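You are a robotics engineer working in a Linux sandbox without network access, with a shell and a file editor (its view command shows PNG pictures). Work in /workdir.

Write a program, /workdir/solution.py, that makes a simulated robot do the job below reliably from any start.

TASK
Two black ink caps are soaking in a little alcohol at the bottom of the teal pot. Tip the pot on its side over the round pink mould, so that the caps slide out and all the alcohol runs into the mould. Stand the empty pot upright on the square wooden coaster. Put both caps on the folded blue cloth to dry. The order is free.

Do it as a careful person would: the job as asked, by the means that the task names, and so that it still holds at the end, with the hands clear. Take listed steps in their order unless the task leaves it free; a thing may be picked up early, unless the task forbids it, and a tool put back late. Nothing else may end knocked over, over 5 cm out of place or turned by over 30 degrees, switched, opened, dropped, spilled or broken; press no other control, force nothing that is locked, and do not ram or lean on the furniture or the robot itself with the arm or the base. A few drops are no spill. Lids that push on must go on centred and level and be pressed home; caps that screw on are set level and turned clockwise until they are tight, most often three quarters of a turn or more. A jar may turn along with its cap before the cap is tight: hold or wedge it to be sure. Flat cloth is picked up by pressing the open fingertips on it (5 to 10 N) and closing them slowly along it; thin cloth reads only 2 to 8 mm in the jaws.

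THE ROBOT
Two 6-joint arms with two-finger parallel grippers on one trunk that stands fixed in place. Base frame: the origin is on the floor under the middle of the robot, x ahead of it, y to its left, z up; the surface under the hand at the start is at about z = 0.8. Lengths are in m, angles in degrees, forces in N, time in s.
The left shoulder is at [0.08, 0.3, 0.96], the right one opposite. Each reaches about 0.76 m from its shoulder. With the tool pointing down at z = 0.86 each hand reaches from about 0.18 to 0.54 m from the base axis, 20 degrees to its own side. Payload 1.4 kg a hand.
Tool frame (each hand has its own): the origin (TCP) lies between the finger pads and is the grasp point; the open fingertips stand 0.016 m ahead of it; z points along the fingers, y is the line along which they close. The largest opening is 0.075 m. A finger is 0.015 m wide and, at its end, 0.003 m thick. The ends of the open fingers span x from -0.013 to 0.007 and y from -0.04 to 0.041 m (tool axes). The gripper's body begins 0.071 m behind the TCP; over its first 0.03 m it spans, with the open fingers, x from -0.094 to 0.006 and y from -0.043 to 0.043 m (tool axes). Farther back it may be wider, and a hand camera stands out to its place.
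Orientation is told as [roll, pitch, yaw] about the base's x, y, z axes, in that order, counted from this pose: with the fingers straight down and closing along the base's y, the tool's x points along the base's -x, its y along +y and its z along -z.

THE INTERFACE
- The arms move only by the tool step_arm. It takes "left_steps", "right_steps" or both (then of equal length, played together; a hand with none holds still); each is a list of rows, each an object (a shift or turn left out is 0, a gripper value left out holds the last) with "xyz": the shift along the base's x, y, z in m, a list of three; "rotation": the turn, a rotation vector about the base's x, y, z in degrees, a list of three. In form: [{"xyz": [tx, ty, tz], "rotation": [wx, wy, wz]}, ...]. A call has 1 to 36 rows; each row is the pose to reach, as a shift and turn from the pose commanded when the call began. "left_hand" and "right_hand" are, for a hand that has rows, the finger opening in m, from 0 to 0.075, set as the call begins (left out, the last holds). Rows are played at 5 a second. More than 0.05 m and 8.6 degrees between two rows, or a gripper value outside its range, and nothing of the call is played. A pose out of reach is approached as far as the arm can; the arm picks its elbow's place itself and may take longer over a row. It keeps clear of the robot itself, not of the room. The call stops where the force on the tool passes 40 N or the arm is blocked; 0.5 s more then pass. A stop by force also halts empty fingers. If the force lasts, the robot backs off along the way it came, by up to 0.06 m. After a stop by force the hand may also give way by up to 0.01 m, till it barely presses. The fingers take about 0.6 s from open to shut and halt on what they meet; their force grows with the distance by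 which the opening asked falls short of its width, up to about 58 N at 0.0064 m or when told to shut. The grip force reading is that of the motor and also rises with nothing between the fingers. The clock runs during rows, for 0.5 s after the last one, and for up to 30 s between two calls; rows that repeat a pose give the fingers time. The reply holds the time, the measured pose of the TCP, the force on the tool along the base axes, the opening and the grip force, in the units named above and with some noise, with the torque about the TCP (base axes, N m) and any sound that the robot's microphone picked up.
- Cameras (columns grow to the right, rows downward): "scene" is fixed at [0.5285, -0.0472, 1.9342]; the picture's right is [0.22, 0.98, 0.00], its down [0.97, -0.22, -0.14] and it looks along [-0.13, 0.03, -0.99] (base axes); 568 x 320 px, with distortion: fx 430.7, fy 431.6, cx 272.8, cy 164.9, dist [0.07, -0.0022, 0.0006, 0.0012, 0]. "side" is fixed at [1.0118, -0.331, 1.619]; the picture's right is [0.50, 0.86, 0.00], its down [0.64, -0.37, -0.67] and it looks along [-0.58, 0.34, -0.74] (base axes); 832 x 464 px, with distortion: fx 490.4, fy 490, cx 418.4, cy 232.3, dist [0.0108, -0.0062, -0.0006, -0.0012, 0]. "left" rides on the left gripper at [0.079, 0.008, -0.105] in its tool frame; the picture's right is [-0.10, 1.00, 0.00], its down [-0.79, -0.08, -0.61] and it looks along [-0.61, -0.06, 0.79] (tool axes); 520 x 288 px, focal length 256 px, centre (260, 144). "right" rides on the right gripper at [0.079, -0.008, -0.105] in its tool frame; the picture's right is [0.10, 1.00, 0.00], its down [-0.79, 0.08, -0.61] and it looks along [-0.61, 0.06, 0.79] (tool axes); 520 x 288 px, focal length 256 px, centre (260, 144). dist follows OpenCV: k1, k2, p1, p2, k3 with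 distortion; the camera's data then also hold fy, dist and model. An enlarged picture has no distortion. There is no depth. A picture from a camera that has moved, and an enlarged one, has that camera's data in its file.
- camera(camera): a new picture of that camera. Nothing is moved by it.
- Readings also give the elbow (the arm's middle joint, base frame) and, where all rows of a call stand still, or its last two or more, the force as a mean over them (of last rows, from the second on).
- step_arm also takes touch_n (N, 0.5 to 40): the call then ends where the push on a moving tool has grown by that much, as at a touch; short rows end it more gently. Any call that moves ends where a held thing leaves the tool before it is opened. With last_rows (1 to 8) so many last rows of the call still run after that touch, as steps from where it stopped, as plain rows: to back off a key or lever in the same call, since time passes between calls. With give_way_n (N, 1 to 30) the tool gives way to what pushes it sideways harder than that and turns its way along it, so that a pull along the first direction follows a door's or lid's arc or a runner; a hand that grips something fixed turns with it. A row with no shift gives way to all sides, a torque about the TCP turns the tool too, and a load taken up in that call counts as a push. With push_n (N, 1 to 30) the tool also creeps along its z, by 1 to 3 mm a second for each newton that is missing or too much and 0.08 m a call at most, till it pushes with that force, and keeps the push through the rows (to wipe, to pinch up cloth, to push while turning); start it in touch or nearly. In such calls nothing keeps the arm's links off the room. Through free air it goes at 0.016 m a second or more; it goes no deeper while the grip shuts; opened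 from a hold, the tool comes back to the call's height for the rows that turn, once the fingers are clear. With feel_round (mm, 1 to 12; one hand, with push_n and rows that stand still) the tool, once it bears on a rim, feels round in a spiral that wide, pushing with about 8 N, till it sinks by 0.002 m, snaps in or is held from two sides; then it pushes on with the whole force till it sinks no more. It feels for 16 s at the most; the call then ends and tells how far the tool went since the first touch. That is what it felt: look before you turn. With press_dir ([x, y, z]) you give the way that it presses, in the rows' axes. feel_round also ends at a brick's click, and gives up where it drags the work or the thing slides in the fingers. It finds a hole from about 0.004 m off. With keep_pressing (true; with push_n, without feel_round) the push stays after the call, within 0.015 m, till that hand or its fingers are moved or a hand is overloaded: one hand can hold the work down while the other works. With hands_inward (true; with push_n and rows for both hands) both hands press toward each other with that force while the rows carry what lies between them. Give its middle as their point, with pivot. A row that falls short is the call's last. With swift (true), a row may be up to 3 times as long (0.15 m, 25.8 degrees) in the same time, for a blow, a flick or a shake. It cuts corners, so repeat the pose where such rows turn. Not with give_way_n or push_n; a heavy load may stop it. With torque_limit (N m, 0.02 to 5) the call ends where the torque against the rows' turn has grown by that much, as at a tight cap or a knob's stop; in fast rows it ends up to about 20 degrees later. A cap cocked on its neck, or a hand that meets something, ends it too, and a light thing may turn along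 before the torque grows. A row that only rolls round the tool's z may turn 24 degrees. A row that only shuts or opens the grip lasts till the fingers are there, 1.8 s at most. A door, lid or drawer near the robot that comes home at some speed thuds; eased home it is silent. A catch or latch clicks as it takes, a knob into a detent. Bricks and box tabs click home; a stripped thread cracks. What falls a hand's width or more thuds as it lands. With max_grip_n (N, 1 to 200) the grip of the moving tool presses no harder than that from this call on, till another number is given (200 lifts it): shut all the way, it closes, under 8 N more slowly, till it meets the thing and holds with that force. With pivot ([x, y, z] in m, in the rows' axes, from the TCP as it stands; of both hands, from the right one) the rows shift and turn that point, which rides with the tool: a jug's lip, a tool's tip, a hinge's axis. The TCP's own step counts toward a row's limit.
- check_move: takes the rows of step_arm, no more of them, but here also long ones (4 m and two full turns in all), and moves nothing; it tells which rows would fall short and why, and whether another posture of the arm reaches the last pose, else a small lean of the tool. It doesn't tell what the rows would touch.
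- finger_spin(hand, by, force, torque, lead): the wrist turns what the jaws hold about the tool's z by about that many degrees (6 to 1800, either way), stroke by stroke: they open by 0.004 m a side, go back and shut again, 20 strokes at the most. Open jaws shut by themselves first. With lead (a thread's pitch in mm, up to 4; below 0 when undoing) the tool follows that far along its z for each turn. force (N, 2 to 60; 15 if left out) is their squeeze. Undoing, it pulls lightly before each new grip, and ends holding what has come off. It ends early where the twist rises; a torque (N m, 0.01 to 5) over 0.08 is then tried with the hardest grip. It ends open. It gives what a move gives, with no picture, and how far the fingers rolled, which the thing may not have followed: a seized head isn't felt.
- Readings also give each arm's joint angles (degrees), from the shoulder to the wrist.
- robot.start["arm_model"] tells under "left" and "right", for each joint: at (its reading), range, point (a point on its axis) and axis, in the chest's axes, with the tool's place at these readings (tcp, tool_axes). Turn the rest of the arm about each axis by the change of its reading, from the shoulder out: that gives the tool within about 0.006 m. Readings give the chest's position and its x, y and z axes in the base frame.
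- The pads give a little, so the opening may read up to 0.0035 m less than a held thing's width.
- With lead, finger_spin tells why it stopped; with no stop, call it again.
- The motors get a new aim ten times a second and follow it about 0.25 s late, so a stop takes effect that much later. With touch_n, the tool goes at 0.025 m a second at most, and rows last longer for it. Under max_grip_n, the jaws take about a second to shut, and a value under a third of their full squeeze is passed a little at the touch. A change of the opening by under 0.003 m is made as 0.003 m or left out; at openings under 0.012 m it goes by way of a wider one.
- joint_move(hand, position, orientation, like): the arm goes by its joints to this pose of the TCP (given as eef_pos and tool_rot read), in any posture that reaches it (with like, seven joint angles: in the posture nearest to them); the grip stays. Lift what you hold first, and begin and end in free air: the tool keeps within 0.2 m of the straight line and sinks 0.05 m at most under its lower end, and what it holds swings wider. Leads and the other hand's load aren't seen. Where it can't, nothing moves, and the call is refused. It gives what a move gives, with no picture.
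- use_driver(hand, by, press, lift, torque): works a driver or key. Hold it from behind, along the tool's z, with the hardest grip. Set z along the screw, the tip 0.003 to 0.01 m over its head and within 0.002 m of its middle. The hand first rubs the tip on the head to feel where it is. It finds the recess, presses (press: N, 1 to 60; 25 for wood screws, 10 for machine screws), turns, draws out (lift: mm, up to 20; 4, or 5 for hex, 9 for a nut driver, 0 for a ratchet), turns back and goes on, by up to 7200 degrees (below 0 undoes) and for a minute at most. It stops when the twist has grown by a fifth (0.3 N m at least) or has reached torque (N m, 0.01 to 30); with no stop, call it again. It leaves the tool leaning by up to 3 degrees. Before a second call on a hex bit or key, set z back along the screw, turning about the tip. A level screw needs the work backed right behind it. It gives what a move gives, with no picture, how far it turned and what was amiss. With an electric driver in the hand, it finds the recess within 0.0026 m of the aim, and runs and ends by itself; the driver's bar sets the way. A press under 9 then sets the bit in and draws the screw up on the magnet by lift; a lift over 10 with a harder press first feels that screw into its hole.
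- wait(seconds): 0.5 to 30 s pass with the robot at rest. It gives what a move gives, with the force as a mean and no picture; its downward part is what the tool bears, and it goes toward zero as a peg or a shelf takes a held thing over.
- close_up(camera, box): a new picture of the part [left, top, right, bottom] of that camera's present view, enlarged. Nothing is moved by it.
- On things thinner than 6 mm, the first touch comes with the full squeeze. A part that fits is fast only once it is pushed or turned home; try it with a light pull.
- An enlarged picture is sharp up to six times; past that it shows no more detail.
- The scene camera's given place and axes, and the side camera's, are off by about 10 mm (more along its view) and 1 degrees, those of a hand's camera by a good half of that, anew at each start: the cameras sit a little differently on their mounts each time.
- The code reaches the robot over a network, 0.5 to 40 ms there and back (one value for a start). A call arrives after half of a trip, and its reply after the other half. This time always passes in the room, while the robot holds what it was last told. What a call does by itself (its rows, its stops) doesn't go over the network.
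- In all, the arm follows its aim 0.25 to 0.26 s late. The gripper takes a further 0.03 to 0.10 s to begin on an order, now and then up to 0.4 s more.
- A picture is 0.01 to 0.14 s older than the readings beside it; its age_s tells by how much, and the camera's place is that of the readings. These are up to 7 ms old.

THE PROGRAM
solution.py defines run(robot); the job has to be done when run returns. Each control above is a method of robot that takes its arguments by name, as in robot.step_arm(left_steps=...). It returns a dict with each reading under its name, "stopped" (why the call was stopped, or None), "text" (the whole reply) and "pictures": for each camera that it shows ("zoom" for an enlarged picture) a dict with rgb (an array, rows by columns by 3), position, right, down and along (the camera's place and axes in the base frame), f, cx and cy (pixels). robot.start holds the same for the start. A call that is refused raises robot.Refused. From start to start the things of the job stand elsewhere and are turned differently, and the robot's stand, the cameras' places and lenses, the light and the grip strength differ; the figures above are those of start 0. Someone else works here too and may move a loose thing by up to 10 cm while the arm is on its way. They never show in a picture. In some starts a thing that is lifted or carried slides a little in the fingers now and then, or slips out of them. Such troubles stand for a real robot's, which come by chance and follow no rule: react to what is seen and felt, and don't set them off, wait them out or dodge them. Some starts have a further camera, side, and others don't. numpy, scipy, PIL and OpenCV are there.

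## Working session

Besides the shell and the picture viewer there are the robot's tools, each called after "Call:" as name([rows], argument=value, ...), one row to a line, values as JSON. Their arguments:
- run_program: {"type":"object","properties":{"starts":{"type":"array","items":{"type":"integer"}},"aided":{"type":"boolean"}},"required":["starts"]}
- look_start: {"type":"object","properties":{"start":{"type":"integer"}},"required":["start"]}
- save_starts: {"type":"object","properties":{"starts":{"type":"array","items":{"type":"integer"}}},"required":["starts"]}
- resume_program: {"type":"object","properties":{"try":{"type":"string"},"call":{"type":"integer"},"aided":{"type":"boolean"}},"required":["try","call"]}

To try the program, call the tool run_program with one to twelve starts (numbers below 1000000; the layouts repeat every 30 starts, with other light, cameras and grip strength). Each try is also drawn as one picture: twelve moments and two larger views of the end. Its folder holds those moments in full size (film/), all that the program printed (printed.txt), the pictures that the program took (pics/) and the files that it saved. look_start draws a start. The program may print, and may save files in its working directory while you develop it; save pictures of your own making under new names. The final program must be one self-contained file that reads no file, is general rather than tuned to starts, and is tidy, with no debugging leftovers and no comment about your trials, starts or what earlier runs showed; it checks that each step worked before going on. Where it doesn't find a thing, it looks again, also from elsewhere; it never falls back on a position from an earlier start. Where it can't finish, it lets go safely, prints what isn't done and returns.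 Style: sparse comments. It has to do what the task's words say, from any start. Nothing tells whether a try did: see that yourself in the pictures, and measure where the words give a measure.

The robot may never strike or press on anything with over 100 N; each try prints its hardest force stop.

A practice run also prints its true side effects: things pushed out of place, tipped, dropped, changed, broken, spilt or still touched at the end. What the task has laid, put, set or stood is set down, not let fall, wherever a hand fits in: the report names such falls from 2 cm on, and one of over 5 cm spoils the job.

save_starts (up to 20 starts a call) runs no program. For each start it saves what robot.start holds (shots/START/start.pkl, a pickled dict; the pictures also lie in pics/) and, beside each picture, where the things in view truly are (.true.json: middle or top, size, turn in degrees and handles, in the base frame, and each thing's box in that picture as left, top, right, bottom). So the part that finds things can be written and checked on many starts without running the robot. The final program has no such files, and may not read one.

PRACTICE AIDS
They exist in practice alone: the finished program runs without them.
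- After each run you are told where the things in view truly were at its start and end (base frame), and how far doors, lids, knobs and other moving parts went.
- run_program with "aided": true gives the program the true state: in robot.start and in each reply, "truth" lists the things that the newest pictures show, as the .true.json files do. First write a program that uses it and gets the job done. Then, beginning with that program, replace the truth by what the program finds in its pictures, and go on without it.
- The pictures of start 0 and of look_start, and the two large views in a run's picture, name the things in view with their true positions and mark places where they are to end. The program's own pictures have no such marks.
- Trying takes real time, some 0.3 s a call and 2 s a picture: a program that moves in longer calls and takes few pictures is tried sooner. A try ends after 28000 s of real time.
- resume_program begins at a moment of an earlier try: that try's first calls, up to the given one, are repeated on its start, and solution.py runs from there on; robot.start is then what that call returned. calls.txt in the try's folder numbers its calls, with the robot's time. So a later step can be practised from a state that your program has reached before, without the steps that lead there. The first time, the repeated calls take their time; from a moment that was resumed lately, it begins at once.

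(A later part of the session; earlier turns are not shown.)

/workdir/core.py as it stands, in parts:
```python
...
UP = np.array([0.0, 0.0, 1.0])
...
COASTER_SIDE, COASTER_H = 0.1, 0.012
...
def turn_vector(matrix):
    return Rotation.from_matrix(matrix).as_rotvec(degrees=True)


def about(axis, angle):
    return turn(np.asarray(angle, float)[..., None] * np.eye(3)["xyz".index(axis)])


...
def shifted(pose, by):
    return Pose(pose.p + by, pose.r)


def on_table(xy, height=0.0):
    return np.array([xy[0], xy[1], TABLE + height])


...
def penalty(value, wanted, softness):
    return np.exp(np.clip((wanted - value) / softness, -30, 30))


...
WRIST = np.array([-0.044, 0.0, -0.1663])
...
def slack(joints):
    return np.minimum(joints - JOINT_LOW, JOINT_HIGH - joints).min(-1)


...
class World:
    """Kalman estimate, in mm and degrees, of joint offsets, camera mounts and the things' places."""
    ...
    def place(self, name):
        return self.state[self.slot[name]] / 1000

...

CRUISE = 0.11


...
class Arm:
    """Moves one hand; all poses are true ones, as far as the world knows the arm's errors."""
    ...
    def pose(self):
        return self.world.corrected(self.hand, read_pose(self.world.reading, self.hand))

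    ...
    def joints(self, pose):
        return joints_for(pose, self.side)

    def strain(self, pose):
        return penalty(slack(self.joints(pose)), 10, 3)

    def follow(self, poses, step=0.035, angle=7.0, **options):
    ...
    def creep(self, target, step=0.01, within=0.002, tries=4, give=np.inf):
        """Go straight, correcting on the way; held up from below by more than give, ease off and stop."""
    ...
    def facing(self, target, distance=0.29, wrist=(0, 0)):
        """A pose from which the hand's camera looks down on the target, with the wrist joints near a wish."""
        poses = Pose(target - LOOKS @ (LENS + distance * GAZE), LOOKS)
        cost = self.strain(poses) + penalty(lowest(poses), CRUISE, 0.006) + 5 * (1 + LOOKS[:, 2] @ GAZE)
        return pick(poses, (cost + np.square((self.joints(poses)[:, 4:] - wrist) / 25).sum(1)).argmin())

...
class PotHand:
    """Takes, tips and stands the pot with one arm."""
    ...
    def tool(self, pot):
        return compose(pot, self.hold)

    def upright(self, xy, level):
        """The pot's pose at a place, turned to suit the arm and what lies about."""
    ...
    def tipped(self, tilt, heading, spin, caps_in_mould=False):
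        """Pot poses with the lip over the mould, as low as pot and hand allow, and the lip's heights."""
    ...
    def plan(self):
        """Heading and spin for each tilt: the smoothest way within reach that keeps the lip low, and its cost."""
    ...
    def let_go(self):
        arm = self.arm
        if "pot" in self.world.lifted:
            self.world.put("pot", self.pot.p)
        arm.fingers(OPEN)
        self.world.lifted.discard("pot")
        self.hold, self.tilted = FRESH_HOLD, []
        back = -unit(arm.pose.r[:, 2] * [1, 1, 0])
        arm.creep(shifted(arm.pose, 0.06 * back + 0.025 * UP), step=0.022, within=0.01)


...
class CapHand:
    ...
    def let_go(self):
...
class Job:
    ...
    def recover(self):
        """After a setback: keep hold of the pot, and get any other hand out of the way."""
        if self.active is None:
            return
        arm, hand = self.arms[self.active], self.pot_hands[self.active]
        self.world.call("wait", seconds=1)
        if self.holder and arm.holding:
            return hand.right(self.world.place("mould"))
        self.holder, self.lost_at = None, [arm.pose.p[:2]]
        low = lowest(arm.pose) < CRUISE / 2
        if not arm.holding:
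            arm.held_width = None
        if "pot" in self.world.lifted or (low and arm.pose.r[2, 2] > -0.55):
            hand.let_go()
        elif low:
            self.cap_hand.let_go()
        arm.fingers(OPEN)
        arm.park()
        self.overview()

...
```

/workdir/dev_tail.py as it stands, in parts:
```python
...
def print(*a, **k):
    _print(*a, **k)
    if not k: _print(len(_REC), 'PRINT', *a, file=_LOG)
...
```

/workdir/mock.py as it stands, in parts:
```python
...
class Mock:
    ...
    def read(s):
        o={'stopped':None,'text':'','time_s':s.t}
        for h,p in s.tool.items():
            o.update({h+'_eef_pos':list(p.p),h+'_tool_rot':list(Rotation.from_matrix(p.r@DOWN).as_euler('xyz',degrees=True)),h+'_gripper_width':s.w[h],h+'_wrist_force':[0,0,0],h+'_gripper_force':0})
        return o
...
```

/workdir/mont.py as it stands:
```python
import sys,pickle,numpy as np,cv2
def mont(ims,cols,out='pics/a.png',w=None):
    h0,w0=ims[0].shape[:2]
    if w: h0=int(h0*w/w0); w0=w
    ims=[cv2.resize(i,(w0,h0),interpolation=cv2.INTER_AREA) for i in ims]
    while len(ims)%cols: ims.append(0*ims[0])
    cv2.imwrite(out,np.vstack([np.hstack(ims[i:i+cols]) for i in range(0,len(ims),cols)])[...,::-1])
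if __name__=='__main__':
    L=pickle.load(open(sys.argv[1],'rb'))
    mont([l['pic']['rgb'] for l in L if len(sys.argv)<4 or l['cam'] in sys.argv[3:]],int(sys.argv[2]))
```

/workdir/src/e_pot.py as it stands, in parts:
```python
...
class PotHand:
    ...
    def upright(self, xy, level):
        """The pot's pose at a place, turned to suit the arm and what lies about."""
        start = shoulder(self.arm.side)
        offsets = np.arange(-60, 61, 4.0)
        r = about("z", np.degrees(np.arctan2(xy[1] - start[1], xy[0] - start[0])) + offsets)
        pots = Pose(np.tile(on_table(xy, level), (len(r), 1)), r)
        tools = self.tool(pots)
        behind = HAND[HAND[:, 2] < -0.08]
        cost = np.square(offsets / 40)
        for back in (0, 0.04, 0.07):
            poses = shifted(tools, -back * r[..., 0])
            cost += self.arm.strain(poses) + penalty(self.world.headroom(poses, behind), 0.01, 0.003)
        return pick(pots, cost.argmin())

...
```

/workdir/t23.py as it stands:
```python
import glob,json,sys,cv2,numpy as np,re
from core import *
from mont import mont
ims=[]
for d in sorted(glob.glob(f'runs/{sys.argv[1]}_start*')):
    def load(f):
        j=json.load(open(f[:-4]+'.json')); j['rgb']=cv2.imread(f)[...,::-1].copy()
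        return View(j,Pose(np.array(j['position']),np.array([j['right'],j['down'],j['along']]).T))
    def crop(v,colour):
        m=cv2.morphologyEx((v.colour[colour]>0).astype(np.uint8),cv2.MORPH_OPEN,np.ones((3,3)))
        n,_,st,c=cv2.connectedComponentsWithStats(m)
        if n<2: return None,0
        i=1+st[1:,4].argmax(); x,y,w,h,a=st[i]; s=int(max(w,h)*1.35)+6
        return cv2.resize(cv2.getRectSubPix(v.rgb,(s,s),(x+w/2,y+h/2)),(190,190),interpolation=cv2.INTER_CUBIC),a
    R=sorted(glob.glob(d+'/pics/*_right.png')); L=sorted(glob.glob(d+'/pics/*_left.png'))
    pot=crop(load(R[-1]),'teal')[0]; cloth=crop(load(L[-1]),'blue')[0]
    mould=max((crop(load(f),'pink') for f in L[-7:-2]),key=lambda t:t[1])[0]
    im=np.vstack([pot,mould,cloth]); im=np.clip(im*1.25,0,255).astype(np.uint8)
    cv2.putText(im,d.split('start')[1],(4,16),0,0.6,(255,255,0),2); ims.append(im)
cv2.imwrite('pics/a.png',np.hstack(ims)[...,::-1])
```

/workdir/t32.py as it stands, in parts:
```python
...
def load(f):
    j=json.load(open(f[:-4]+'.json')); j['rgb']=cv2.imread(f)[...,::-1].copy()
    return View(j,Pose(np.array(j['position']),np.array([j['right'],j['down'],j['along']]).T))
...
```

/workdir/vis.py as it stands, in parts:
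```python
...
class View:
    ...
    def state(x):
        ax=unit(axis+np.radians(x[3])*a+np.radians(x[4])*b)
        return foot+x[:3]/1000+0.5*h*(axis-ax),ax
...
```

```bash
cd /workdir && python3 - <<'EOF'
p='src/d_arm.py'; s=open(p).read()
s=s.replace("CRUISE = 0.11\n","CRUISE, CLEAR_OF_TRUNK = 0.11, 0.222\n")
s=s.replace('''        return penalty(slack(self.joints(pose)), 10, 3)
''','''        wrist = pose.p + pose.r @ WRIST
        return penalty(slack(self.joints(pose)), 10, 3) + penalty(wrist[..., 0], CLEAR_OF_TRUNK, 0.007)
''')
open(p,'w').write(s)
p='src/e_pot.py'; s=open(p).read()
s=s.replace('''        arm.creep(shifted(arm.pose, 0.06 * back + 0.025 * UP), step=0.022, within=0.01)
''','''        # Where there is no room behind, the open fingers can as well leave upward.
        with suppress(Setback):
            arm.creep(shifted(arm.pose, 0.06 * back + 0.025 * UP), step=0.022, within=0.01)
''')
open(p,'w').write(s)
p='src/g_job.py'; s=open(p).read()
s=s.replace('''        elif low:
            self.cap_hand.let_go()
''','''        elif low:
            with suppress(Setback):
                self.cap_hand.let_go()
''')
open(p,'w').write(s)
EOF
python3 build.py final; cp final_v22.py solution.py; ls shots | tr '\n' ' '; cat > t34.py <<'EOF'
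import glob,json,pickle,sys,numpy as np,core
from core import *
np.set_printoptions(precision=0,suppress=True,linewidth=200)
N={'mould':'coaster mould','pot':'tool pot','coaster':'wooden coaster','cloth':'folded cleaning cloth'}
class Rb: pass
def world(s):
    r=Rb(); r.start=pickle.load(open(f'shots/{s}/start.pkl','rb')); w=World(r); T={}
    for f in glob.glob(f'shots/{s}/pics/*.true.json'):
        j=json.load(open(f))
        for t in (j if isinstance(j,list) else j.get('things') or list(j.values())[0]): T[t['name']]=t
    for n,m in N.items():
        w.state[w.slot[n]]=1000*np.array(T[m]['centre'][:2]); w.known.add(n); w.axes[n]=about('z',T[m].get('yaw',T[m].get('turn',0)) or 0)[:2,:2]
    return w
def wx(p): return (p.p+p.r@WRIST)[...,0]*1000
if __name__=='__main__':
  for s in range(30):
    row=[]
    for c in (-1,0.222):
        core.CLEAR_OF_TRUNK=c; w=world(s); a=Arm(w,'right'); h=PotHand(w,a,None)
        u=h.upright(w.place('pot'),0); w.lifted={'pot'}; k=h.upright(w.place('coaster'),COASTER_H); pl,cost=h.plan()
        tools=[h.tool(h.tipped(*st)[0]) for st in pl]
        f=[wx(b.facing(on_table(w.place('mould')),wrist=ww)) for b in (a,Arm(w,'left')) for ww in ((0,0),(30,60),(-30,-60))]
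        row.append(np.array([turn_vector(u.r)[2],wx(shifted(h.tool(u),-0.085*u.r[:,0])),turn_vector(k.r)[2],wx(shifted(h.tool(k),-0.06*k.r[:,0])),pl[0,1],pl[-1,1],cost,min(wx(t) for t in tools),min(f)]))
    if abs(row[0]-row[1]).max()>1: print(s,row[0],row[1])
EOF
python3 t34.py
```

```text
1475 lines
0 1 10 11 12 13 14 15 16 17 18 19 2 20 21 22 23 24 25 26 27 28 29 3 30 31 32 33 34 35 36 37 38 39 4 5 6 7 8 9 1 [ 34. 253. -11. 259. -35. -60.  22. 248. 261.] [ 34. 253.  37. 294. -35. -60.  23. 248. 261.]
2 [ 31. 297.  13. 299. -30. -60.  23. 234. 253.] [ 31. 297.  13. 299. -45. -60.  23. 242. 253.]
3 [ 23. 334.  -4. 287. -55. -70.  22. 314. 319.] [ 23. 334.  20. 298. -55. -70.  22. 314. 319.]
4 [ 34. 253. -27. 215. 145. 155.  22. 242. 235.] [ 34. 253.  45. 248. 145. 155.  22. 242. 235.]
5 [ 21. 282. -22. 241. 120. 145.  23. 351. 339.] [ 21. 282.  42. 275. 120. 145.  23. 351. 339.]
9 [ 15. 324.  -9. 270. -40. -70.  23. 297. 293.] [ 15. 324.  31. 295. -40. -70.  23. 297. 293.]
10 [ 12. 222.  31. 275. 140. 150.  22. 277. 239.] [ 44. 278.  31. 275. 140. 150.  22. 277. 264.]
17 [ 12. 222.  45. 241. -55. -70.  23. 319. 324.] [ 20. 230.  49. 251. -55. -70.  23. 319. 324.]
21 [ 31. 297.  17. 318. -45. -60.  22. 236. 247.] [ 31. 297.  17. 318. -55. -60.  22. 247. 247.]
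22 [ 31. 297. -20. 235. -35. -60.  23. 248. 261.] [ 31. 297.  44. 278. 135. 155.  23. 268. 261.]
24 [ 21. 282. -21. 234. 120. 145.  23. 352. 340.] [ 21. 282.  43. 271. 120. 145.  23. 352. 340.]
25 [ 26. 238.  49. 284. -45. -55.  22. 211. 222.] [ 26. 238.  49. 284. 150. 155.  23. 229. 249.]
26 [ 27. 290. -14. 210. 145. 160.  23. 247. 211.] [ 27. 290.  50. 271. 145. 160.  23. 247. 267.]
27 [ 34. 253.  -1. 268. -45. -70.  28. 316. 304.] [ 34. 253.  31. 294. -45. -70.  28. 316. 304.]
29 [ 34. 253. -29. 243. 145. 155.  22. 224. 217.] [ 34. 253.  35. 254. 145. 155.  23. 224. 247.]
```

```bash
cd /workdir && cat > t35.py <<'EOF'
from t34 import *
w=world(0); a=Arm(w,'right'); h=PotHand(w,a,None); w.known={'pot'}; w.lifted={'pot'}
for y in (0.05,-0.05,-0.15,-0.25,-0.32,-0.4):
    out=[]
    for x in (0.28,0.31,0.34,0.37,0.4,0.6,0.64):
        u=h.upright(np.array([x,y]),0); ps=[shifted(h.tool(u),-b*u.r[:,0]+r*UP) for b,r in ((0,0),(0.04,0),(0.085,0.025))]
        out.append(f"{turn_vector(u.r)[2]:4.0f} x{min(wx(p) for p in ps):4.0f} s{min(slack(a.joints(p)) for p in ps):3.0f}")
    print(f'{y:5.2f}',' |'.join(out))
EOF
python3 t35.py; grep -h "side effects" runs/*/printed.txt | head -1
```

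```text
 0.05   82 x 250 s 21 |  70 x 239 s 19 |  63 x 244 s 21 |  52 x 240 s 23 |  46 x 251 s 27 |  33 x 421 s 58 |  31 x 457 s 43
-0.05   85 x 260 s 18 |  77 x 262 s 19 |  70 x 266 s 18 |  63 x 273 s 18 |  48 x 258 s 15 |  25 x 407 s 53 |  23 x 444 s 63
-0.15   78 x 237 s 14 |  75 x 255 s 20 |  68 x 261 s 20 |  62 x 269 s 20 |  52 x 268 s 17 |  16 x 395 s 44 |  15 x 434 s 55
-0.25   61 x 176 s-11 |  59 x 201 s  2 |  58 x 227 s 15 |  49 x 231 s 20 |  44 x 248 s 20 |   5 x 388 s 40 |   5 x 428 s 50
-0.32  -57 x 164 s-16 | -57 x 193 s -5 | -56 x 221 s  6 | -48 x 226 s 23 | -39 x 235 s 20 |  -2 x 387 s 39 |  -2 x 427 s 50
-0.40  -72 x 216 s -4 | -70 x 236 s  8 | -64 x 245 s 21 | -54 x 244 s 17 | -48 x 258 s 19 | -10 x 390 s 42 | -10 x 430 s 52
```

```bash
cd /workdir && sed -i 's/offsets = np.arange(-60, 61, 4.0)/offsets = np.arange(-92, 93, 4.0)/' src/e_pot.py && python3 build.py final && python3 t35.py && python3 t34.py | cut -c1-130 | wc -l; cp solution.py final_v23.py; rm -rf src_v23; cp -r src src_v23
```

```text
1475 lines
 0.05   82 x 250 s 21 |  70 x 239 s 19 |  63 x 244 s 21 |  52 x 240 s 23 |  46 x 251 s 27 |  33 x 421 s 58 |  31 x 457 s 43
-0.05   85 x 260 s 18 |  77 x 262 s 19 |  70 x 266 s 18 |  63 x 273 s 18 |  48 x 258 s 15 |  25 x 407 s 53 |  23 x 444 s 63
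-0.15   78 x 237 s 14 |  75 x 255 s 20 |  68 x 261 s 20 |  62 x 269 s 20 |  52 x 268 s 17 |  16 x 395 s 44 |  15 x 434 s 55
-0.25   61 x 176 s-11 |  59 x 201 s  2 |  58 x 227 s 15 |  49 x 231 s 20 |  44 x 248 s 20 |   5 x 388 s 40 |   5 x 428 s 50
-0.32  -57 x 164 s-16 | -57 x 193 s -5 | -56 x 221 s  6 | -48 x 226 s 23 | -39 x 235 s 20 |  -2 x 387 s 39 |  -2 x 427 s 50
-0.40  -72 x 216 s -4 | -70 x 236 s  8 | -64 x 245 s 21 | -54 x 244 s 17 | -48 x 258 s 19 | -10 x 390 s 42 | -10 x 430 s 52
15
```

```bash
cd /workdir && sed -i 's/offsets = np.arange(-92, 93, 4.0)/offsets = np.arange(-60, 61, 4.0)/' src/e_pot.py && python3 build.py final && cp solution.py final_v23.py && rm -rf src_v23 && cp -r src src_v23 && diff final_v22.py final_v23.py | grep -c '^[<>]'; python3 -m pyflakes solution.py 2>/dev/null; awk 'length>120' solution.py | wc -l
```

```text
1475 lines
56
0
```

Call:
run_program(starts=[170,171,172,173,174,175,176,177,178,179])

```text
start 170: the program ran to its end; ended at 404 s after 265 calls; force stops 0; side effects: none; picture: runs/049_start170/film.png
truly, at the start (base frame, m): tool pot middle [0.48, -0.05, 0.837], turned -90.0 degrees; coaster mould middle [0.513, 0.081, 0.807], turned 3.0 degrees; wooden coaster middle [0.476, -0.178, 0.806], turned -132.0 degrees; ink bottle cap middle [0.48, -0.063, 0.821], turned -90.0 degrees; folded cleaning cloth middle [0.413, 0.332, 0.81], turned 137.0 degrees; ink bottle cap middle [0.48, -0.037, 0.821], turned -90.0 degrees; ink bottle cap middle [0.615, -0.346, 0.873], turned -86.0 degrees; white ink bottle middle [0.615, -0.346, 0.843], turned -86.0 degrees; mixing cup middle [0.615, 0.37, 0.833], turned -94.0 degrees; ink bottle cap middle [0.611, -0.401, 0.873], turned -71.0 degrees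; teal ink bottle middle [0.611, -0.401, 0.843], turned -71.0 degrees; ink bottle cap middle [0.611, -0.458, 0.873], turned -70.0 degrees; blue ink bottle middle [0.611, -0.458, 0.843], turned -70.0 degrees; mixing cup middle [0.625, 0.455, 0.833], turned -108.0 degrees; ink bottle cap middle [0.613, -0.519, 0.873], turned -89.0 degrees; purple ink bottle middle [0.613, -0.519, 0.843], turned -89.0 degrees
truly, at the end (base frame, m): tool pot middle [0.482, -0.176, 0.849], turned -111.0 degrees; coaster mould middle [0.512, 0.082, 0.807], turned 4.0 degrees; wooden coaster middle [0.476, -0.178, 0.806], turned -132.0 degrees; ink bottle cap middle [0.42, 0.299, 0.829], turned -125.0 degrees; folded cleaning cloth middle [0.413, 0.332, 0.81], turned 137.0 degrees; ink bottle cap middle [0.399, 0.351, 0.829], turned -79.0 degrees; ink bottle cap middle [0.611, -0.458, 0.873], turned -70.0 degrees; ink bottle cap middle [0.611, -0.401, 0.873], turned -71.0 degrees; ink bottle cap middle [0.613, -0.519, 0.873], turned -89.0 degrees; blue ink bottle middle [0.611, -0.458, 0.843], turned -70.0 degrees; teal ink bottle middle [0.611, -0.401, 0.843], turned -71.0 degrees; ink bottle cap middle [0.615, -0.346, 0.873], turned -86.0 degrees; ink bottle cap middle [0.612, -0.576, 0.873], turned -106.0 degrees; purple ink bottle middle [0.613, -0.519, 0.843], turned -89.0 degrees; white ink bottle middle [0.615, -0.346, 0.843], turned -86.0 degrees; pink ink bottle middle [0.612, -0.576, 0.843], turned -106.0 degrees
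truly, parts that move: drive socket turns from 0 (shut) to 360 (open) degrees: 0 at the start, 0 to 0 on the way, 0 at the end; turner switch turns from -12 (shut) to 12 (open) degrees: -12 at the start, -12 to -12 on the way, -12 at the end
Done.

start 171: the program ran to its end; ended at 393 s after 253 calls; force stops 0; side effects: none; picture: runs/049_start171/film.png
truly, at the start (base frame, m): tool pot middle [0.48, -0.05, 0.837], turned -90.0 degrees; coaster mould middle [0.397, 0.059, 0.807], turned -78.0 degrees; wooden coaster middle [0.498, -0.166, 0.806], turned -35.0 degrees; ink bottle cap middle [0.48, -0.063, 0.821], turned -90.0 degrees; folded cleaning cloth middle [0.429, 0.319, 0.81], turned -84.0 degrees; ink bottle cap middle [0.48, -0.037, 0.821], turned -90.0 degrees; ink bottle cap middle [0.615, -0.346, 0.873], turned -86.0 degrees; white ink bottle middle [0.615, -0.346, 0.843], turned -86.0 degrees; mixing cup middle [0.615, 0.37, 0.833], turned -94.0 degrees; ink bottle cap middle [0.611, -0.401, 0.873], turned -71.0 degrees; teal ink bottle middle [0.611, -0.401, 0.843], turned -71.0 degrees; ink bottle cap middle [0.611, -0.458, 0.873], turned -70.0 degrees; blue ink bottle middle [0.611, -0.458, 0.843], turned -70.0 degrees; mixing cup middle [0.625, 0.455, 0.833], turned -108.0 degrees; ink bottle cap middle [0.613, -0.519, 0.873], turned -89.0 degrees; purple ink bottle middle [0.613, -0.519, 0.843], turned -89.0 degrees
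truly, at the end (base frame, m): tool pot middle [0.501, -0.164, 0.849], turned -105.0 degrees; coaster mould middle [0.397, 0.059, 0.807], turned -78.0 degrees; wooden coaster middle [0.498, -0.166, 0.806], turned -34.0 degrees; ink bottle cap middle [0.424, 0.286, 0.829], turned 13.0 degrees; folded cleaning cloth middle [0.429, 0.319, 0.81], turned -85.0 degrees; ink bottle cap middle [0.421, 0.34, 0.829], turned 112.0 degrees; ink bottle cap middle [0.611, -0.458, 0.873], turned -70.0 degrees; ink bottle cap middle [0.611, -0.401, 0.873], turned -71.0 degrees; ink bottle cap middle [0.613, -0.519, 0.873], turned -89.0 degrees; blue ink bottle middle [0.611, -0.458, 0.843], turned -70.0 degrees; teal ink bottle middle [0.611, -0.401, 0.843], turned -71.0 degrees; ink bottle cap middle [0.615, -0.346, 0.873], turned -86.0 degrees; ink bottle cap middle [0.612, -0.576, 0.873], turned -106.0 degrees; purple ink bottle middle [0.613, -0.519, 0.843], turned -89.0 degrees; white ink bottle middle [0.615, -0.346, 0.843], turned -86.0 degrees; mixing cup middle [0.615, 0.37, 0.833], turned -94.0 degrees
truly, parts that move: drive socket turns from 0 (shut) to 360 (open) degrees: 0 at the start, 0 to 0 on the way, 0 at the end; turner switch turns from -12 (shut) to 12 (open) degrees: -12 at the start, -12 to -12 on the way, -12 at the end
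Done.

start 172: the program ran to its end; ended at 404 s after 259 calls; force stops 0; side effects: none; picture: runs/049_start172/film.png
truly, at the start (base frame, m): tool pot middle [0.48, -0.05, 0.837], turned -90.0 degrees; coaster mould middle [0.411, 0.068, 0.807], turned 112.0 degrees; wooden coaster middle [0.412, -0.222, 0.806], turned 29.0 degrees; ink bottle cap middle [0.48, -0.063, 0.821], turned -90.0 degrees; folded cleaning cloth middle [0.414, 0.399, 0.81], turned -15.0 degrees; ink bottle cap middle [0.48, -0.037, 0.821], turned -90.0 degrees; ink bottle cap middle [0.615, -0.346, 0.873], turned -86.0 degrees; white ink bottle middle [0.615, -0.346, 0.843], turned -86.0 degrees; ink bottle cap middle [0.611, -0.401, 0.873], turned -71.0 degrees; mixing cup middle [0.615, 0.37, 0.833], turned -94.0 degrees; teal ink bottle middle [0.611, -0.401, 0.843], turned -71.0 degrees; ink bottle cap middle [0.611, -0.458, 0.873], turned -70.0 degrees; blue ink bottle middle [0.611, -0.458, 0.843], turned -70.0 degrees; mixing cup middle [0.625, 0.455, 0.833], turned -108.0 degrees; ink bottle cap middle [0.613, -0.519, 0.873], turned -89.0 degrees; purple ink bottle middle [0.613, -0.519, 0.843], turned -89.0 degrees
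truly, at the end (base frame, m): tool pot middle [0.418, -0.221, 0.849], turned -76.0 degrees; coaster mould middle [0.41, 0.069, 0.807], turned 112.0 degrees; wooden coaster middle [0.412, -0.222, 0.806], turned 29.0 degrees; ink bottle cap middle [0.408, 0.413, 0.829], turned -66.0 degrees; folded cleaning cloth middle [0.414, 0.399, 0.81], turned -15.0 degrees; ink bottle cap middle [0.414, 0.366, 0.829], turned -39.0 degrees; ink bottle cap middle [0.611, -0.458, 0.873], turned -70.0 degrees; ink bottle cap middle [0.611, -0.401, 0.873], turned -71.0 degrees; ink bottle cap middle [0.613, -0.519, 0.873], turned -89.0 degrees; blue ink bottle middle [0.611, -0.458, 0.843], turned -70.0 degrees; ink bottle cap middle [0.615, -0.346, 0.873], turned -86.0 degrees; teal ink bottle middle [0.611, -0.401, 0.843], turned -71.0 degrees; purple ink bottle middle [0.613, -0.519, 0.843], turned -89.0 degrees; ink bottle cap middle [0.612, -0.576, 0.873], turned -106.0 degrees; white ink bottle middle [0.615, -0.346, 0.843], turned -86.0 degrees; pink ink bottle middle [0.612, -0.576, 0.843], turned -106.0 degrees
truly, parts that move: drive socket turns from 0 (shut) to 360 (open) degrees: 0 at the start, 0 to 0 on the way, 0 at the end; turner switch turns from -12 (shut) to 12 (open) degrees: -12 at the start, -12 to -12 on the way, -12 at the end
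Done.

start 173: the program ran to its end; ended at 411 s after 260 calls; force stops 0; side effects: none; picture: runs/049_start173/film.png
truly, at the start (base frame, m): tool pot middle [0.53, -0.1, 0.837], turned -90.0 degrees; coaster mould middle [0.425, 0.021, 0.807], turned -168.0 degrees; wooden coaster middle [0.501, -0.282, 0.806], turned -137.0 degrees; ink bottle cap middle [0.53, -0.113, 0.821], turned -90.0 degrees; folded cleaning cloth middle [0.48, 0.259, 0.81], turned 81.0 degrees; ink bottle cap middle [0.53, -0.087, 0.821], turned -90.0 degrees; mixing cup middle [0.665, 0.32, 0.833], turned -94.0 degrees; ink bottle cap middle [0.665, -0.396, 0.873], turned -86.0 degrees; white ink bottle middle [0.665, -0.396, 0.843], turned -86.0 degrees; mixing cup middle [0.675, 0.405, 0.833], turned -108.0 degrees; ink bottle cap middle [0.661, -0.451, 0.873], turned -71.0 degrees; teal ink bottle middle [0.661, -0.451, 0.843], turned -71.0 degrees; ink bottle cap middle [0.661, -0.508, 0.873], turned -70.0 degrees; blue ink bottle middle [0.661, -0.508, 0.843], turned -70.0 degrees; red ink bottle middle [0.747, -0.423, 0.843], turned -89.0 degrees; ink bottle cap middle [0.663, -0.569, 0.873], turned -89.0 degrees
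truly, at the end (base frame, m): tool pot middle [0.506, -0.282, 0.849], turned -112.0 degrees; coaster mould middle [0.424, 0.021, 0.807], turned -169.0 degrees; wooden coaster middle [0.501, -0.282, 0.806], turned -137.0 degrees; ink bottle cap middle [0.486, 0.282, 0.829], turned -100.0 degrees; folded cleaning cloth middle [0.48, 0.259, 0.81], turned 81.0 degrees; ink bottle cap middle [0.464, 0.229, 0.829], turned 164.0 degrees; ink bottle cap middle [0.661, -0.451, 0.873], turned -71.0 degrees; ink bottle cap middle [0.661, -0.508, 0.873], turned -70.0 degrees; ink bottle cap middle [0.665, -0.396, 0.873], turned -86.0 degrees; teal ink bottle middle [0.661, -0.451, 0.843], turned -71.0 degrees; blue ink bottle middle [0.661, -0.508, 0.843], turned -70.0 degrees; ink bottle cap middle [0.663, -0.569, 0.873], turned -89.0 degrees; white ink bottle middle [0.665, -0.396, 0.843], turned -86.0 degrees; mixing cup middle [0.675, 0.405, 0.833], turned -108.0 degrees; purple ink bottle middle [0.663, -0.569, 0.843], turned -89.0 degrees; ink bottle cap middle [0.662, -0.626, 0.873], turned -106.0 degrees
truly, parts that move: drive socket turns from 0 (shut) to 360 (open) degrees: 0 at the start, 0 to 0 on the way, 0 at the end; turner switch turns from -12 (shut) to 12 (open) degrees: -12 at the start, -12 to -12 on the way, -12 at the end
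Done.

start 174: the program ran to its end; ended at 400 s after 261 calls; force stops 0; side effects: none; picture: runs/049_start174/film.png
truly, at the start (base frame, m): tool pot middle [0.48, -0.1, 0.837], turned -90.0 degrees; coaster mould middle [0.481, 0.014, 0.807], turned 96.0 degrees; wooden coaster middle [0.409, -0.234, 0.806], turned 93.0 degrees; ink bottle cap middle [0.48, -0.113, 0.821], turned -90.0 degrees; folded cleaning cloth middle [0.435, 0.227, 0.81], turned 125.0 degrees; ink bottle cap middle [0.48, -0.087, 0.821], turned -90.0 degrees; mixing cup middle [0.615, 0.32, 0.833], turned -94.0 degrees; ink bottle cap middle [0.615, -0.396, 0.873], turned -86.0 degrees; white ink bottle middle [0.615, -0.396, 0.843], turned -86.0 degrees; mixing cup middle [0.625, 0.405, 0.833], turned -108.0 degrees; ink bottle cap middle [0.611, -0.451, 0.873], turned -71.0 degrees; teal ink bottle middle [0.611, -0.451, 0.843], turned -71.0 degrees; ink bottle cap middle [0.611, -0.508, 0.873], turned -70.0 degrees; blue ink bottle middle [0.611, -0.508, 0.843], turned -70.0 degrees; red ink bottle middle [0.697, -0.423, 0.843], turned -89.0 degrees; ink bottle cap middle [0.613, -0.569, 0.873], turned -89.0 degrees
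truly, at the end (base frame, m): tool pot middle [0.408, -0.232, 0.849], turned -67.0 degrees; coaster mould middle [0.481, 0.014, 0.807], turned 97.0 degrees; wooden coaster middle [0.409, -0.234, 0.806], turned 93.0 degrees; ink bottle cap middle [0.432, 0.195, 0.829], turned -109.0 degrees; folded cleaning cloth middle [0.435, 0.227, 0.81], turned 125.0 degrees; ink bottle cap middle [0.425, 0.25, 0.829], turned -95.0 degrees; ink bottle cap middle [0.611, -0.451, 0.873], turned -71.0 degrees; mixing cup middle [0.625, 0.405, 0.833], turned -108.0 degrees; ink bottle cap middle [0.611, -0.508, 0.873], turned -70.0 degrees; ink bottle cap middle [0.615, -0.396, 0.873], turned -86.0 degrees; mixing cup middle [0.615, 0.32, 0.833], turned -94.0 degrees; teal ink bottle middle [0.611, -0.451, 0.843], turned -71.0 degrees; blue ink bottle middle [0.611, -0.508, 0.843], turned -70.0 degrees; sponge middle [0.62, 0.56, 0.816]; ink bottle cap middle [0.613, -0.569, 0.873], turned -89.0 degrees; white ink bottle middle [0.615, -0.396, 0.843], turned -86.0 degrees
truly, parts that move: drive socket turns from 0 (shut) to 360 (open) degrees: 0 at the start, 0 to 0 on the way, 0 at the end; turner switch turns from -12 (shut) to 12 (open) degrees: -12 at the start, -12 to -12 on the way, -12 at the end
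Done.

start 175: the program ran to its end; ended at 398 s after 256 calls; force stops 0; side effects: none; picture: runs/049_start175/film.png
truly, at the start (base frame, m): tool pot middle [0.43, -0.05, 0.837], turned -90.0 degrees; coaster mould middle [0.372, 0.083, 0.807], turned 81.0 degrees; wooden coaster middle [0.407, -0.166, 0.806], turned -74.0 degrees; ink bottle cap middle [0.43, -0.063, 0.821], turned -90.0 degrees; folded cleaning cloth middle [0.342, 0.338, 0.81], turned 90.0 degrees; ink bottle cap middle [0.43, -0.037, 0.821], turned -90.0 degrees; ink bottle cap middle [0.565, -0.346, 0.873], turned -86.0 degrees; white ink bottle middle [0.565, -0.346, 0.843], turned -86.0 degrees; mixing cup middle [0.565, 0.37, 0.833], turned -94.0 degrees; ink bottle cap middle [0.561, -0.458, 0.873], turned -70.0 degrees; blue ink bottle middle [0.561, -0.458, 0.843], turned -70.0 degrees; mixing cup middle [0.575, 0.455, 0.833], turned -108.0 degrees; red ink bottle middle [0.647, -0.373, 0.843], turned -89.0 degrees; ink bottle cap middle [0.563, -0.519, 0.873], turned -89.0 degrees; ink bottle cap middle [0.646, -0.429, 0.873], turned -69.0 degrees; purple ink bottle middle [0.563, -0.519, 0.843], turned -89.0 degrees
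truly, at the end (base frame, m): tool pot middle [0.409, -0.164, 0.849], turned -87.0 degrees; coaster mould middle [0.372, 0.083, 0.807], turned 81.0 degrees; wooden coaster middle [0.407, -0.166, 0.806], turned -74.0 degrees; ink bottle cap middle [0.334, 0.362, 0.829], turned -34.0 degrees; folded cleaning cloth middle [0.342, 0.338, 0.81], turned 90.0 degrees; ink bottle cap middle [0.348, 0.309, 0.829], turned -94.0 degrees; ink bottle cap middle [0.561, -0.458, 0.873], turned -70.0 degrees; ink bottle cap middle [0.561, -0.401, 0.873], turned -71.0 degrees; ink bottle cap middle [0.563, -0.519, 0.873], turned -89.0 degrees; mixing cup middle [0.565, 0.37, 0.833], turned -94.0 degrees; mixing cup middle [0.575, 0.455, 0.833], turned -108.0 degrees; blue ink bottle middle [0.561, -0.458, 0.843], turned -70.0 degrees; teal ink bottle middle [0.561, -0.401, 0.843], turned -71.0 degrees; ink bottle cap middle [0.565, -0.346, 0.873], turned -86.0 degrees; ink bottle cap middle [0.562, -0.576, 0.873], turned -106.0 degrees; purple ink bottle middle [0.563, -0.519, 0.843], turned -89.0 degrees
truly, parts that move: drive socket turns from 0 (shut) to 360 (open) degrees: 0 at the start, 0 to 0 on the way, 0 at the end; turner switch turns from -12 (shut) to 12 (open) degrees: -12 at the start, -12 to -12 on the way, -12 at the end
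Done.

start 176: the program ran to its end; ended at 414 s after 263 calls; force stops 0; side effects: none; picture: runs/049_start176/film.png
truly, at the start (base frame, m): tool pot middle [0.48, -0.05, 0.837], turned -90.0 degrees; coaster mould middle [0.395, 0.104, 0.807], turned 62.0 degrees; wooden coaster middle [0.392, -0.193, 0.806], turned -149.0 degrees; ink bottle cap middle [0.48, -0.063, 0.821], turned -90.0 degrees; folded cleaning cloth middle [0.379, 0.292, 0.81], turned 82.0 degrees; ink bottle cap middle [0.48, -0.037, 0.821], turned -90.0 degrees; ink bottle cap middle [0.615, -0.346, 0.873], turned -86.0 degrees; white ink bottle middle [0.615, -0.346, 0.843], turned -86.0 degrees; mixing cup middle [0.615, 0.37, 0.833], turned -94.0 degrees; ink bottle cap middle [0.611, -0.401, 0.873], turned -71.0 degrees; teal ink bottle middle [0.611, -0.401, 0.843], turned -71.0 degrees; ink bottle cap middle [0.611, -0.458, 0.873], turned -70.0 degrees; blue ink bottle middle [0.611, -0.458, 0.843], turned -70.0 degrees; mixing cup middle [0.625, 0.455, 0.833], turned -108.0 degrees; ink bottle cap middle [0.613, -0.519, 0.873], turned -89.0 degrees; purple ink bottle middle [0.613, -0.519, 0.843], turned -89.0 degrees
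truly, at the end (base frame, m): tool pot middle [0.397, -0.19, 0.849], turned -67.0 degrees; coaster mould middle [0.396, 0.104, 0.807], turned 62.0 degrees; wooden coaster middle [0.392, -0.193, 0.806], turned -149.0 degrees; ink bottle cap middle [0.38, 0.312, 0.829], turned 146.0 degrees; folded cleaning cloth middle [0.379, 0.292, 0.81], turned 82.0 degrees; ink bottle cap middle [0.386, 0.252, 0.829], turned 21.0 degrees; ink bottle cap middle [0.611, -0.458, 0.873], turned -70.0 degrees; mixing cup middle [0.615, 0.37, 0.833], turned -94.0 degrees; mixing cup middle [0.625, 0.455, 0.833], turned -108.0 degrees; ink bottle cap middle [0.611, -0.401, 0.873], turned -71.0 degrees; ink bottle cap middle [0.613, -0.519, 0.873], turned -89.0 degrees; blue ink bottle middle [0.611, -0.458, 0.843], turned -70.0 degrees; teal ink bottle middle [0.611, -0.401, 0.843], turned -71.0 degrees; ink bottle cap middle [0.615, -0.346, 0.873], turned -86.0 degrees; ink bottle cap middle [0.612, -0.576, 0.873], turned -106.0 degrees; purple ink bottle middle [0.613, -0.519, 0.843], turned -89.0 degrees
truly, parts that move: drive socket turns from 0 (shut) to 360 (open) degrees: 0 at the start, 0 to 0 on the way, 0 at the end; turner switch turns from -12 (shut) to 12 (open) degrees: -12 at the start, -12 to -12 on the way, -12 at the end
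Done.

start 177: the program ran to its end; ended at 554 s after 332 calls; force stops 0; side effects: none; picture: runs/049_start177/film.png
truly, at the start (base frame, m): tool pot middle [0.43, -0.05, 0.837], turned -90.0 degrees; coaster mould middle [0.479, 0.091, 0.807], turned -176.0 degrees; wooden coaster middle [0.456, -0.195, 0.806], turned 23.0 degrees; ink bottle cap middle [0.43, -0.063, 0.821], turned -90.0 degrees; folded cleaning cloth middle [0.417, 0.284, 0.81], turned -177.0 degrees; ink bottle cap middle [0.43, -0.037, 0.821], turned -90.0 degrees; ink bottle cap middle [0.565, -0.346, 0.873], turned -86.0 degrees; white ink bottle middle [0.565, -0.346, 0.843], turned -86.0 degrees; mixing cup middle [0.565, 0.37, 0.833], turned -94.0 degrees; ink bottle cap middle [0.561, -0.401, 0.873], turned -71.0 degrees; ink bottle cap middle [0.561, -0.458, 0.873], turned -70.0 degrees; blue ink bottle middle [0.561, -0.458, 0.843], turned -70.0 degrees; mixing cup middle [0.575, 0.455, 0.833], turned -108.0 degrees; red ink bottle middle [0.647, -0.373, 0.843], turned -89.0 degrees; ink bottle cap middle [0.563, -0.519, 0.873], turned -89.0 degrees; purple ink bottle middle [0.563, -0.519, 0.843], turned -89.0 degrees
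truly, at the end (base frame, m): tool pot middle [0.458, -0.192, 0.849], turned -90.0 degrees; coaster mould middle [0.479, 0.091, 0.807], turned -176.0 degrees; wooden coaster middle [0.456, -0.195, 0.806], turned 23.0 degrees; ink bottle cap middle [0.43, 0.245, 0.829], turned -38.0 degrees; folded cleaning cloth middle [0.417, 0.284, 0.81], turned -177.0 degrees; ink bottle cap middle [0.406, 0.302, 0.837], turned 148.0 degrees; ink bottle cap middle [0.561, -0.458, 0.873], turned -70.0 degrees; ink bottle cap middle [0.561, -0.401, 0.873], turned -71.0 degrees; mixing cup middle [0.565, 0.37, 0.833], turned -94.0 degrees; mixing cup middle [0.575, 0.455, 0.833], turned -108.0 degrees; ink bottle cap middle [0.563, -0.519, 0.873], turned -89.0 degrees; blue ink bottle middle [0.561, -0.458, 0.843], turned -70.0 degrees; teal ink bottle middle [0.561, -0.401, 0.843], turned -71.0 degrees; ink bottle cap middle [0.565, -0.346, 0.873], turned -86.0 degrees; ink bottle cap middle [0.562, -0.576, 0.873], turned -106.0 degrees; purple ink bottle middle [0.563, -0.519, 0.843], turned -89.0 degrees
truly, parts that move: drive socket turns from 0 (shut) to 360 (open) degrees: 0 at the start, 0 to 0 on the way, 0 at the end; turner switch turns from -12 (shut) to 12 (open) degrees: -12 at the start, -12 to -12 on the way, -12 at the end
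Setback: something slipped out of the right hand.
Setback: the fingers did not get a good hold of the cap.
Done.

start 178: the program ran to its end; ended at 484 s after 298 calls; force stops 0; side effects: none; picture: runs/049_start178/film.png
truly, at the start (base frame, m): tool pot middle [0.53, -0.1, 0.837], turned -90.0 degrees; coaster mould middle [0.522, 0.025, 0.807], turned -52.0 degrees; wooden coaster middle [0.525, -0.274, 0.806], turned 3.0 degrees; ink bottle cap middle [0.53, -0.113, 0.821], turned -90.0 degrees; folded cleaning cloth middle [0.476, 0.294, 0.81], turned 161.0 degrees; ink bottle cap middle [0.53, -0.087, 0.821], turned -90.0 degrees; mixing cup middle [0.665, 0.32, 0.833], turned -94.0 degrees; ink bottle cap middle [0.665, -0.396, 0.873], turned -86.0 degrees; white ink bottle middle [0.665, -0.396, 0.843], turned -86.0 degrees; mixing cup middle [0.675, 0.405, 0.833], turned -108.0 degrees; ink bottle cap middle [0.661, -0.451, 0.873], turned -71.0 degrees; teal ink bottle middle [0.661, -0.451, 0.843], turned -71.0 degrees; ink bottle cap middle [0.661, -0.508, 0.873], turned -70.0 degrees; blue ink bottle middle [0.661, -0.508, 0.843], turned -70.0 degrees; red ink bottle middle [0.747, -0.423, 0.843], turned -89.0 degrees; ink bottle cap middle [0.663, -0.569, 0.873], turned -89.0 degrees
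truly, at the end (base frame, m): tool pot middle [0.524, -0.275, 0.849], turned -109.0 degrees; coaster mould middle [0.521, 0.025, 0.807], turned -52.0 degrees; wooden coaster middle [0.525, -0.274, 0.806], turned 3.0 degrees; ink bottle cap middle [0.47, 0.259, 0.829], turned 47.0 degrees; folded cleaning cloth middle [0.476, 0.294, 0.81], turned 161.0 degrees; ink bottle cap middle [0.483, 0.31, 0.829], turned 80.0 degrees; ink bottle cap middle [0.661, -0.451, 0.873], turned -71.0 degrees; ink bottle cap middle [0.661, -0.508, 0.873], turned -70.0 degrees; mixing cup middle [0.675, 0.405, 0.833], turned -108.0 degrees; ink bottle cap middle [0.665, -0.396, 0.873], turned -86.0 degrees; teal ink bottle middle [0.661, -0.451, 0.843], turned -71.0 degrees; mixing cup middle [0.665, 0.32, 0.833], turned -94.0 degrees; blue ink bottle middle [0.661, -0.508, 0.843], turned -70.0 degrees; ink bottle cap middle [0.663, -0.569, 0.873], turned -89.0 degrees; sponge middle [0.67, 0.56, 0.816]; white ink bottle middle [0.665, -0.396, 0.843], turned -86.0 degrees
truly, parts that move: drive socket turns from 0 (shut) to 360 (open) degrees: 0 at the start, 0 to 0 on the way, 0 at the end; turner switch turns from -12 (shut) to 12 (open) degrees: -12 at the start, -12 to -12 on the way, -12 at the end
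Setback: something is in the hand's way.
Done.

start 179: the program ran to its end; ended at 459 s after 288 calls; force stops 0; side effects: none; picture: runs/049_start179/film.png
truly, at the start (base frame, m): tool pot middle [0.43, -0.05, 0.837], turned -90.0 degrees; coaster mould middle [0.367, 0.068, 0.807], turned 2.0 degrees; wooden coaster middle [0.408, -0.28, 0.806], turned -125.0 degrees; ink bottle cap middle [0.43, -0.063, 0.821], turned -90.0 degrees; folded cleaning cloth middle [0.366, 0.352, 0.81], turned 18.0 degrees; ink bottle cap middle [0.43, -0.037, 0.821], turned -90.0 degrees; ink bottle cap middle [0.565, -0.346, 0.873], turned -86.0 degrees; white ink bottle middle [0.565, -0.346, 0.843], turned -86.0 degrees; mixing cup middle [0.565, 0.37, 0.833], turned -94.0 degrees; ink bottle cap middle [0.561, -0.401, 0.873], turned -71.0 degrees; teal ink bottle middle [0.561, -0.401, 0.843], turned -71.0 degrees; ink bottle cap middle [0.561, -0.458, 0.873], turned -70.0 degrees; blue ink bottle middle [0.561, -0.458, 0.843], turned -70.0 degrees; mixing cup middle [0.575, 0.455, 0.833], turned -108.0 degrees; red ink bottle middle [0.647, -0.373, 0.843], turned -89.0 degrees; ink bottle cap middle [0.563, -0.519, 0.873], turned -89.0 degrees
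truly, at the end (base frame, m): tool pot middle [0.412, -0.278, 0.849], turned -95.0 degrees; coaster mould middle [0.367, 0.068, 0.807], turned 2.0 degrees; wooden coaster middle [0.408, -0.28, 0.806], turned -125.0 degrees; ink bottle cap middle [0.373, 0.378, 0.829], turned 125.0 degrees; folded cleaning cloth middle [0.366, 0.352, 0.81], turned 18.0 degrees; ink bottle cap middle [0.365, 0.323, 0.829], turned 160.0 degrees; ink bottle cap middle [0.561, -0.458, 0.873], turned -70.0 degrees; ink bottle cap middle [0.561, -0.401, 0.873], turned -71.0 degrees; ink bottle cap middle [0.563, -0.519, 0.873], turned -89.0 degrees; blue ink bottle middle [0.561, -0.458, 0.843], turned -70.0 degrees; teal ink bottle middle [0.561, -0.401, 0.843], turned -71.0 degrees; ink bottle cap middle [0.565, -0.346, 0.873], turned -86.0 degrees; mixing cup middle [0.565, 0.37, 0.833], turned -94.0 degrees; mixing cup middle [0.575, 0.455, 0.833], turned -108.0 degrees; ink bottle cap middle [0.562, -0.576, 0.873], turned -106.0 degrees; purple ink bottle middle [0.563, -0.519, 0.843], turned -89.0 degrees
truly, parts that move: drive socket turns from 0 (shut) to 360 (open) degrees: 0 at the start, 0 to 0 on the way, 0 at the end; turner switch turns from -12 (shut) to 12 (open) degrees: -12 at the start, -12 to -12 on the way, -12 at the end
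Done.
```

```bash
cd /workdir && python3 t23.py 049; python3 t27.py 049; python3 - <<'EOF'
import cv2
for n in 'ab':
    im=cv2.imread(f'pics/{n}.png'); cv2.imwrite(f'pics/{n}.png',cv2.resize(im,None,fx=0.8,fy=0.8,interpolation=cv2.INTER_AREA))
EOF
```

```text
(no output)
```

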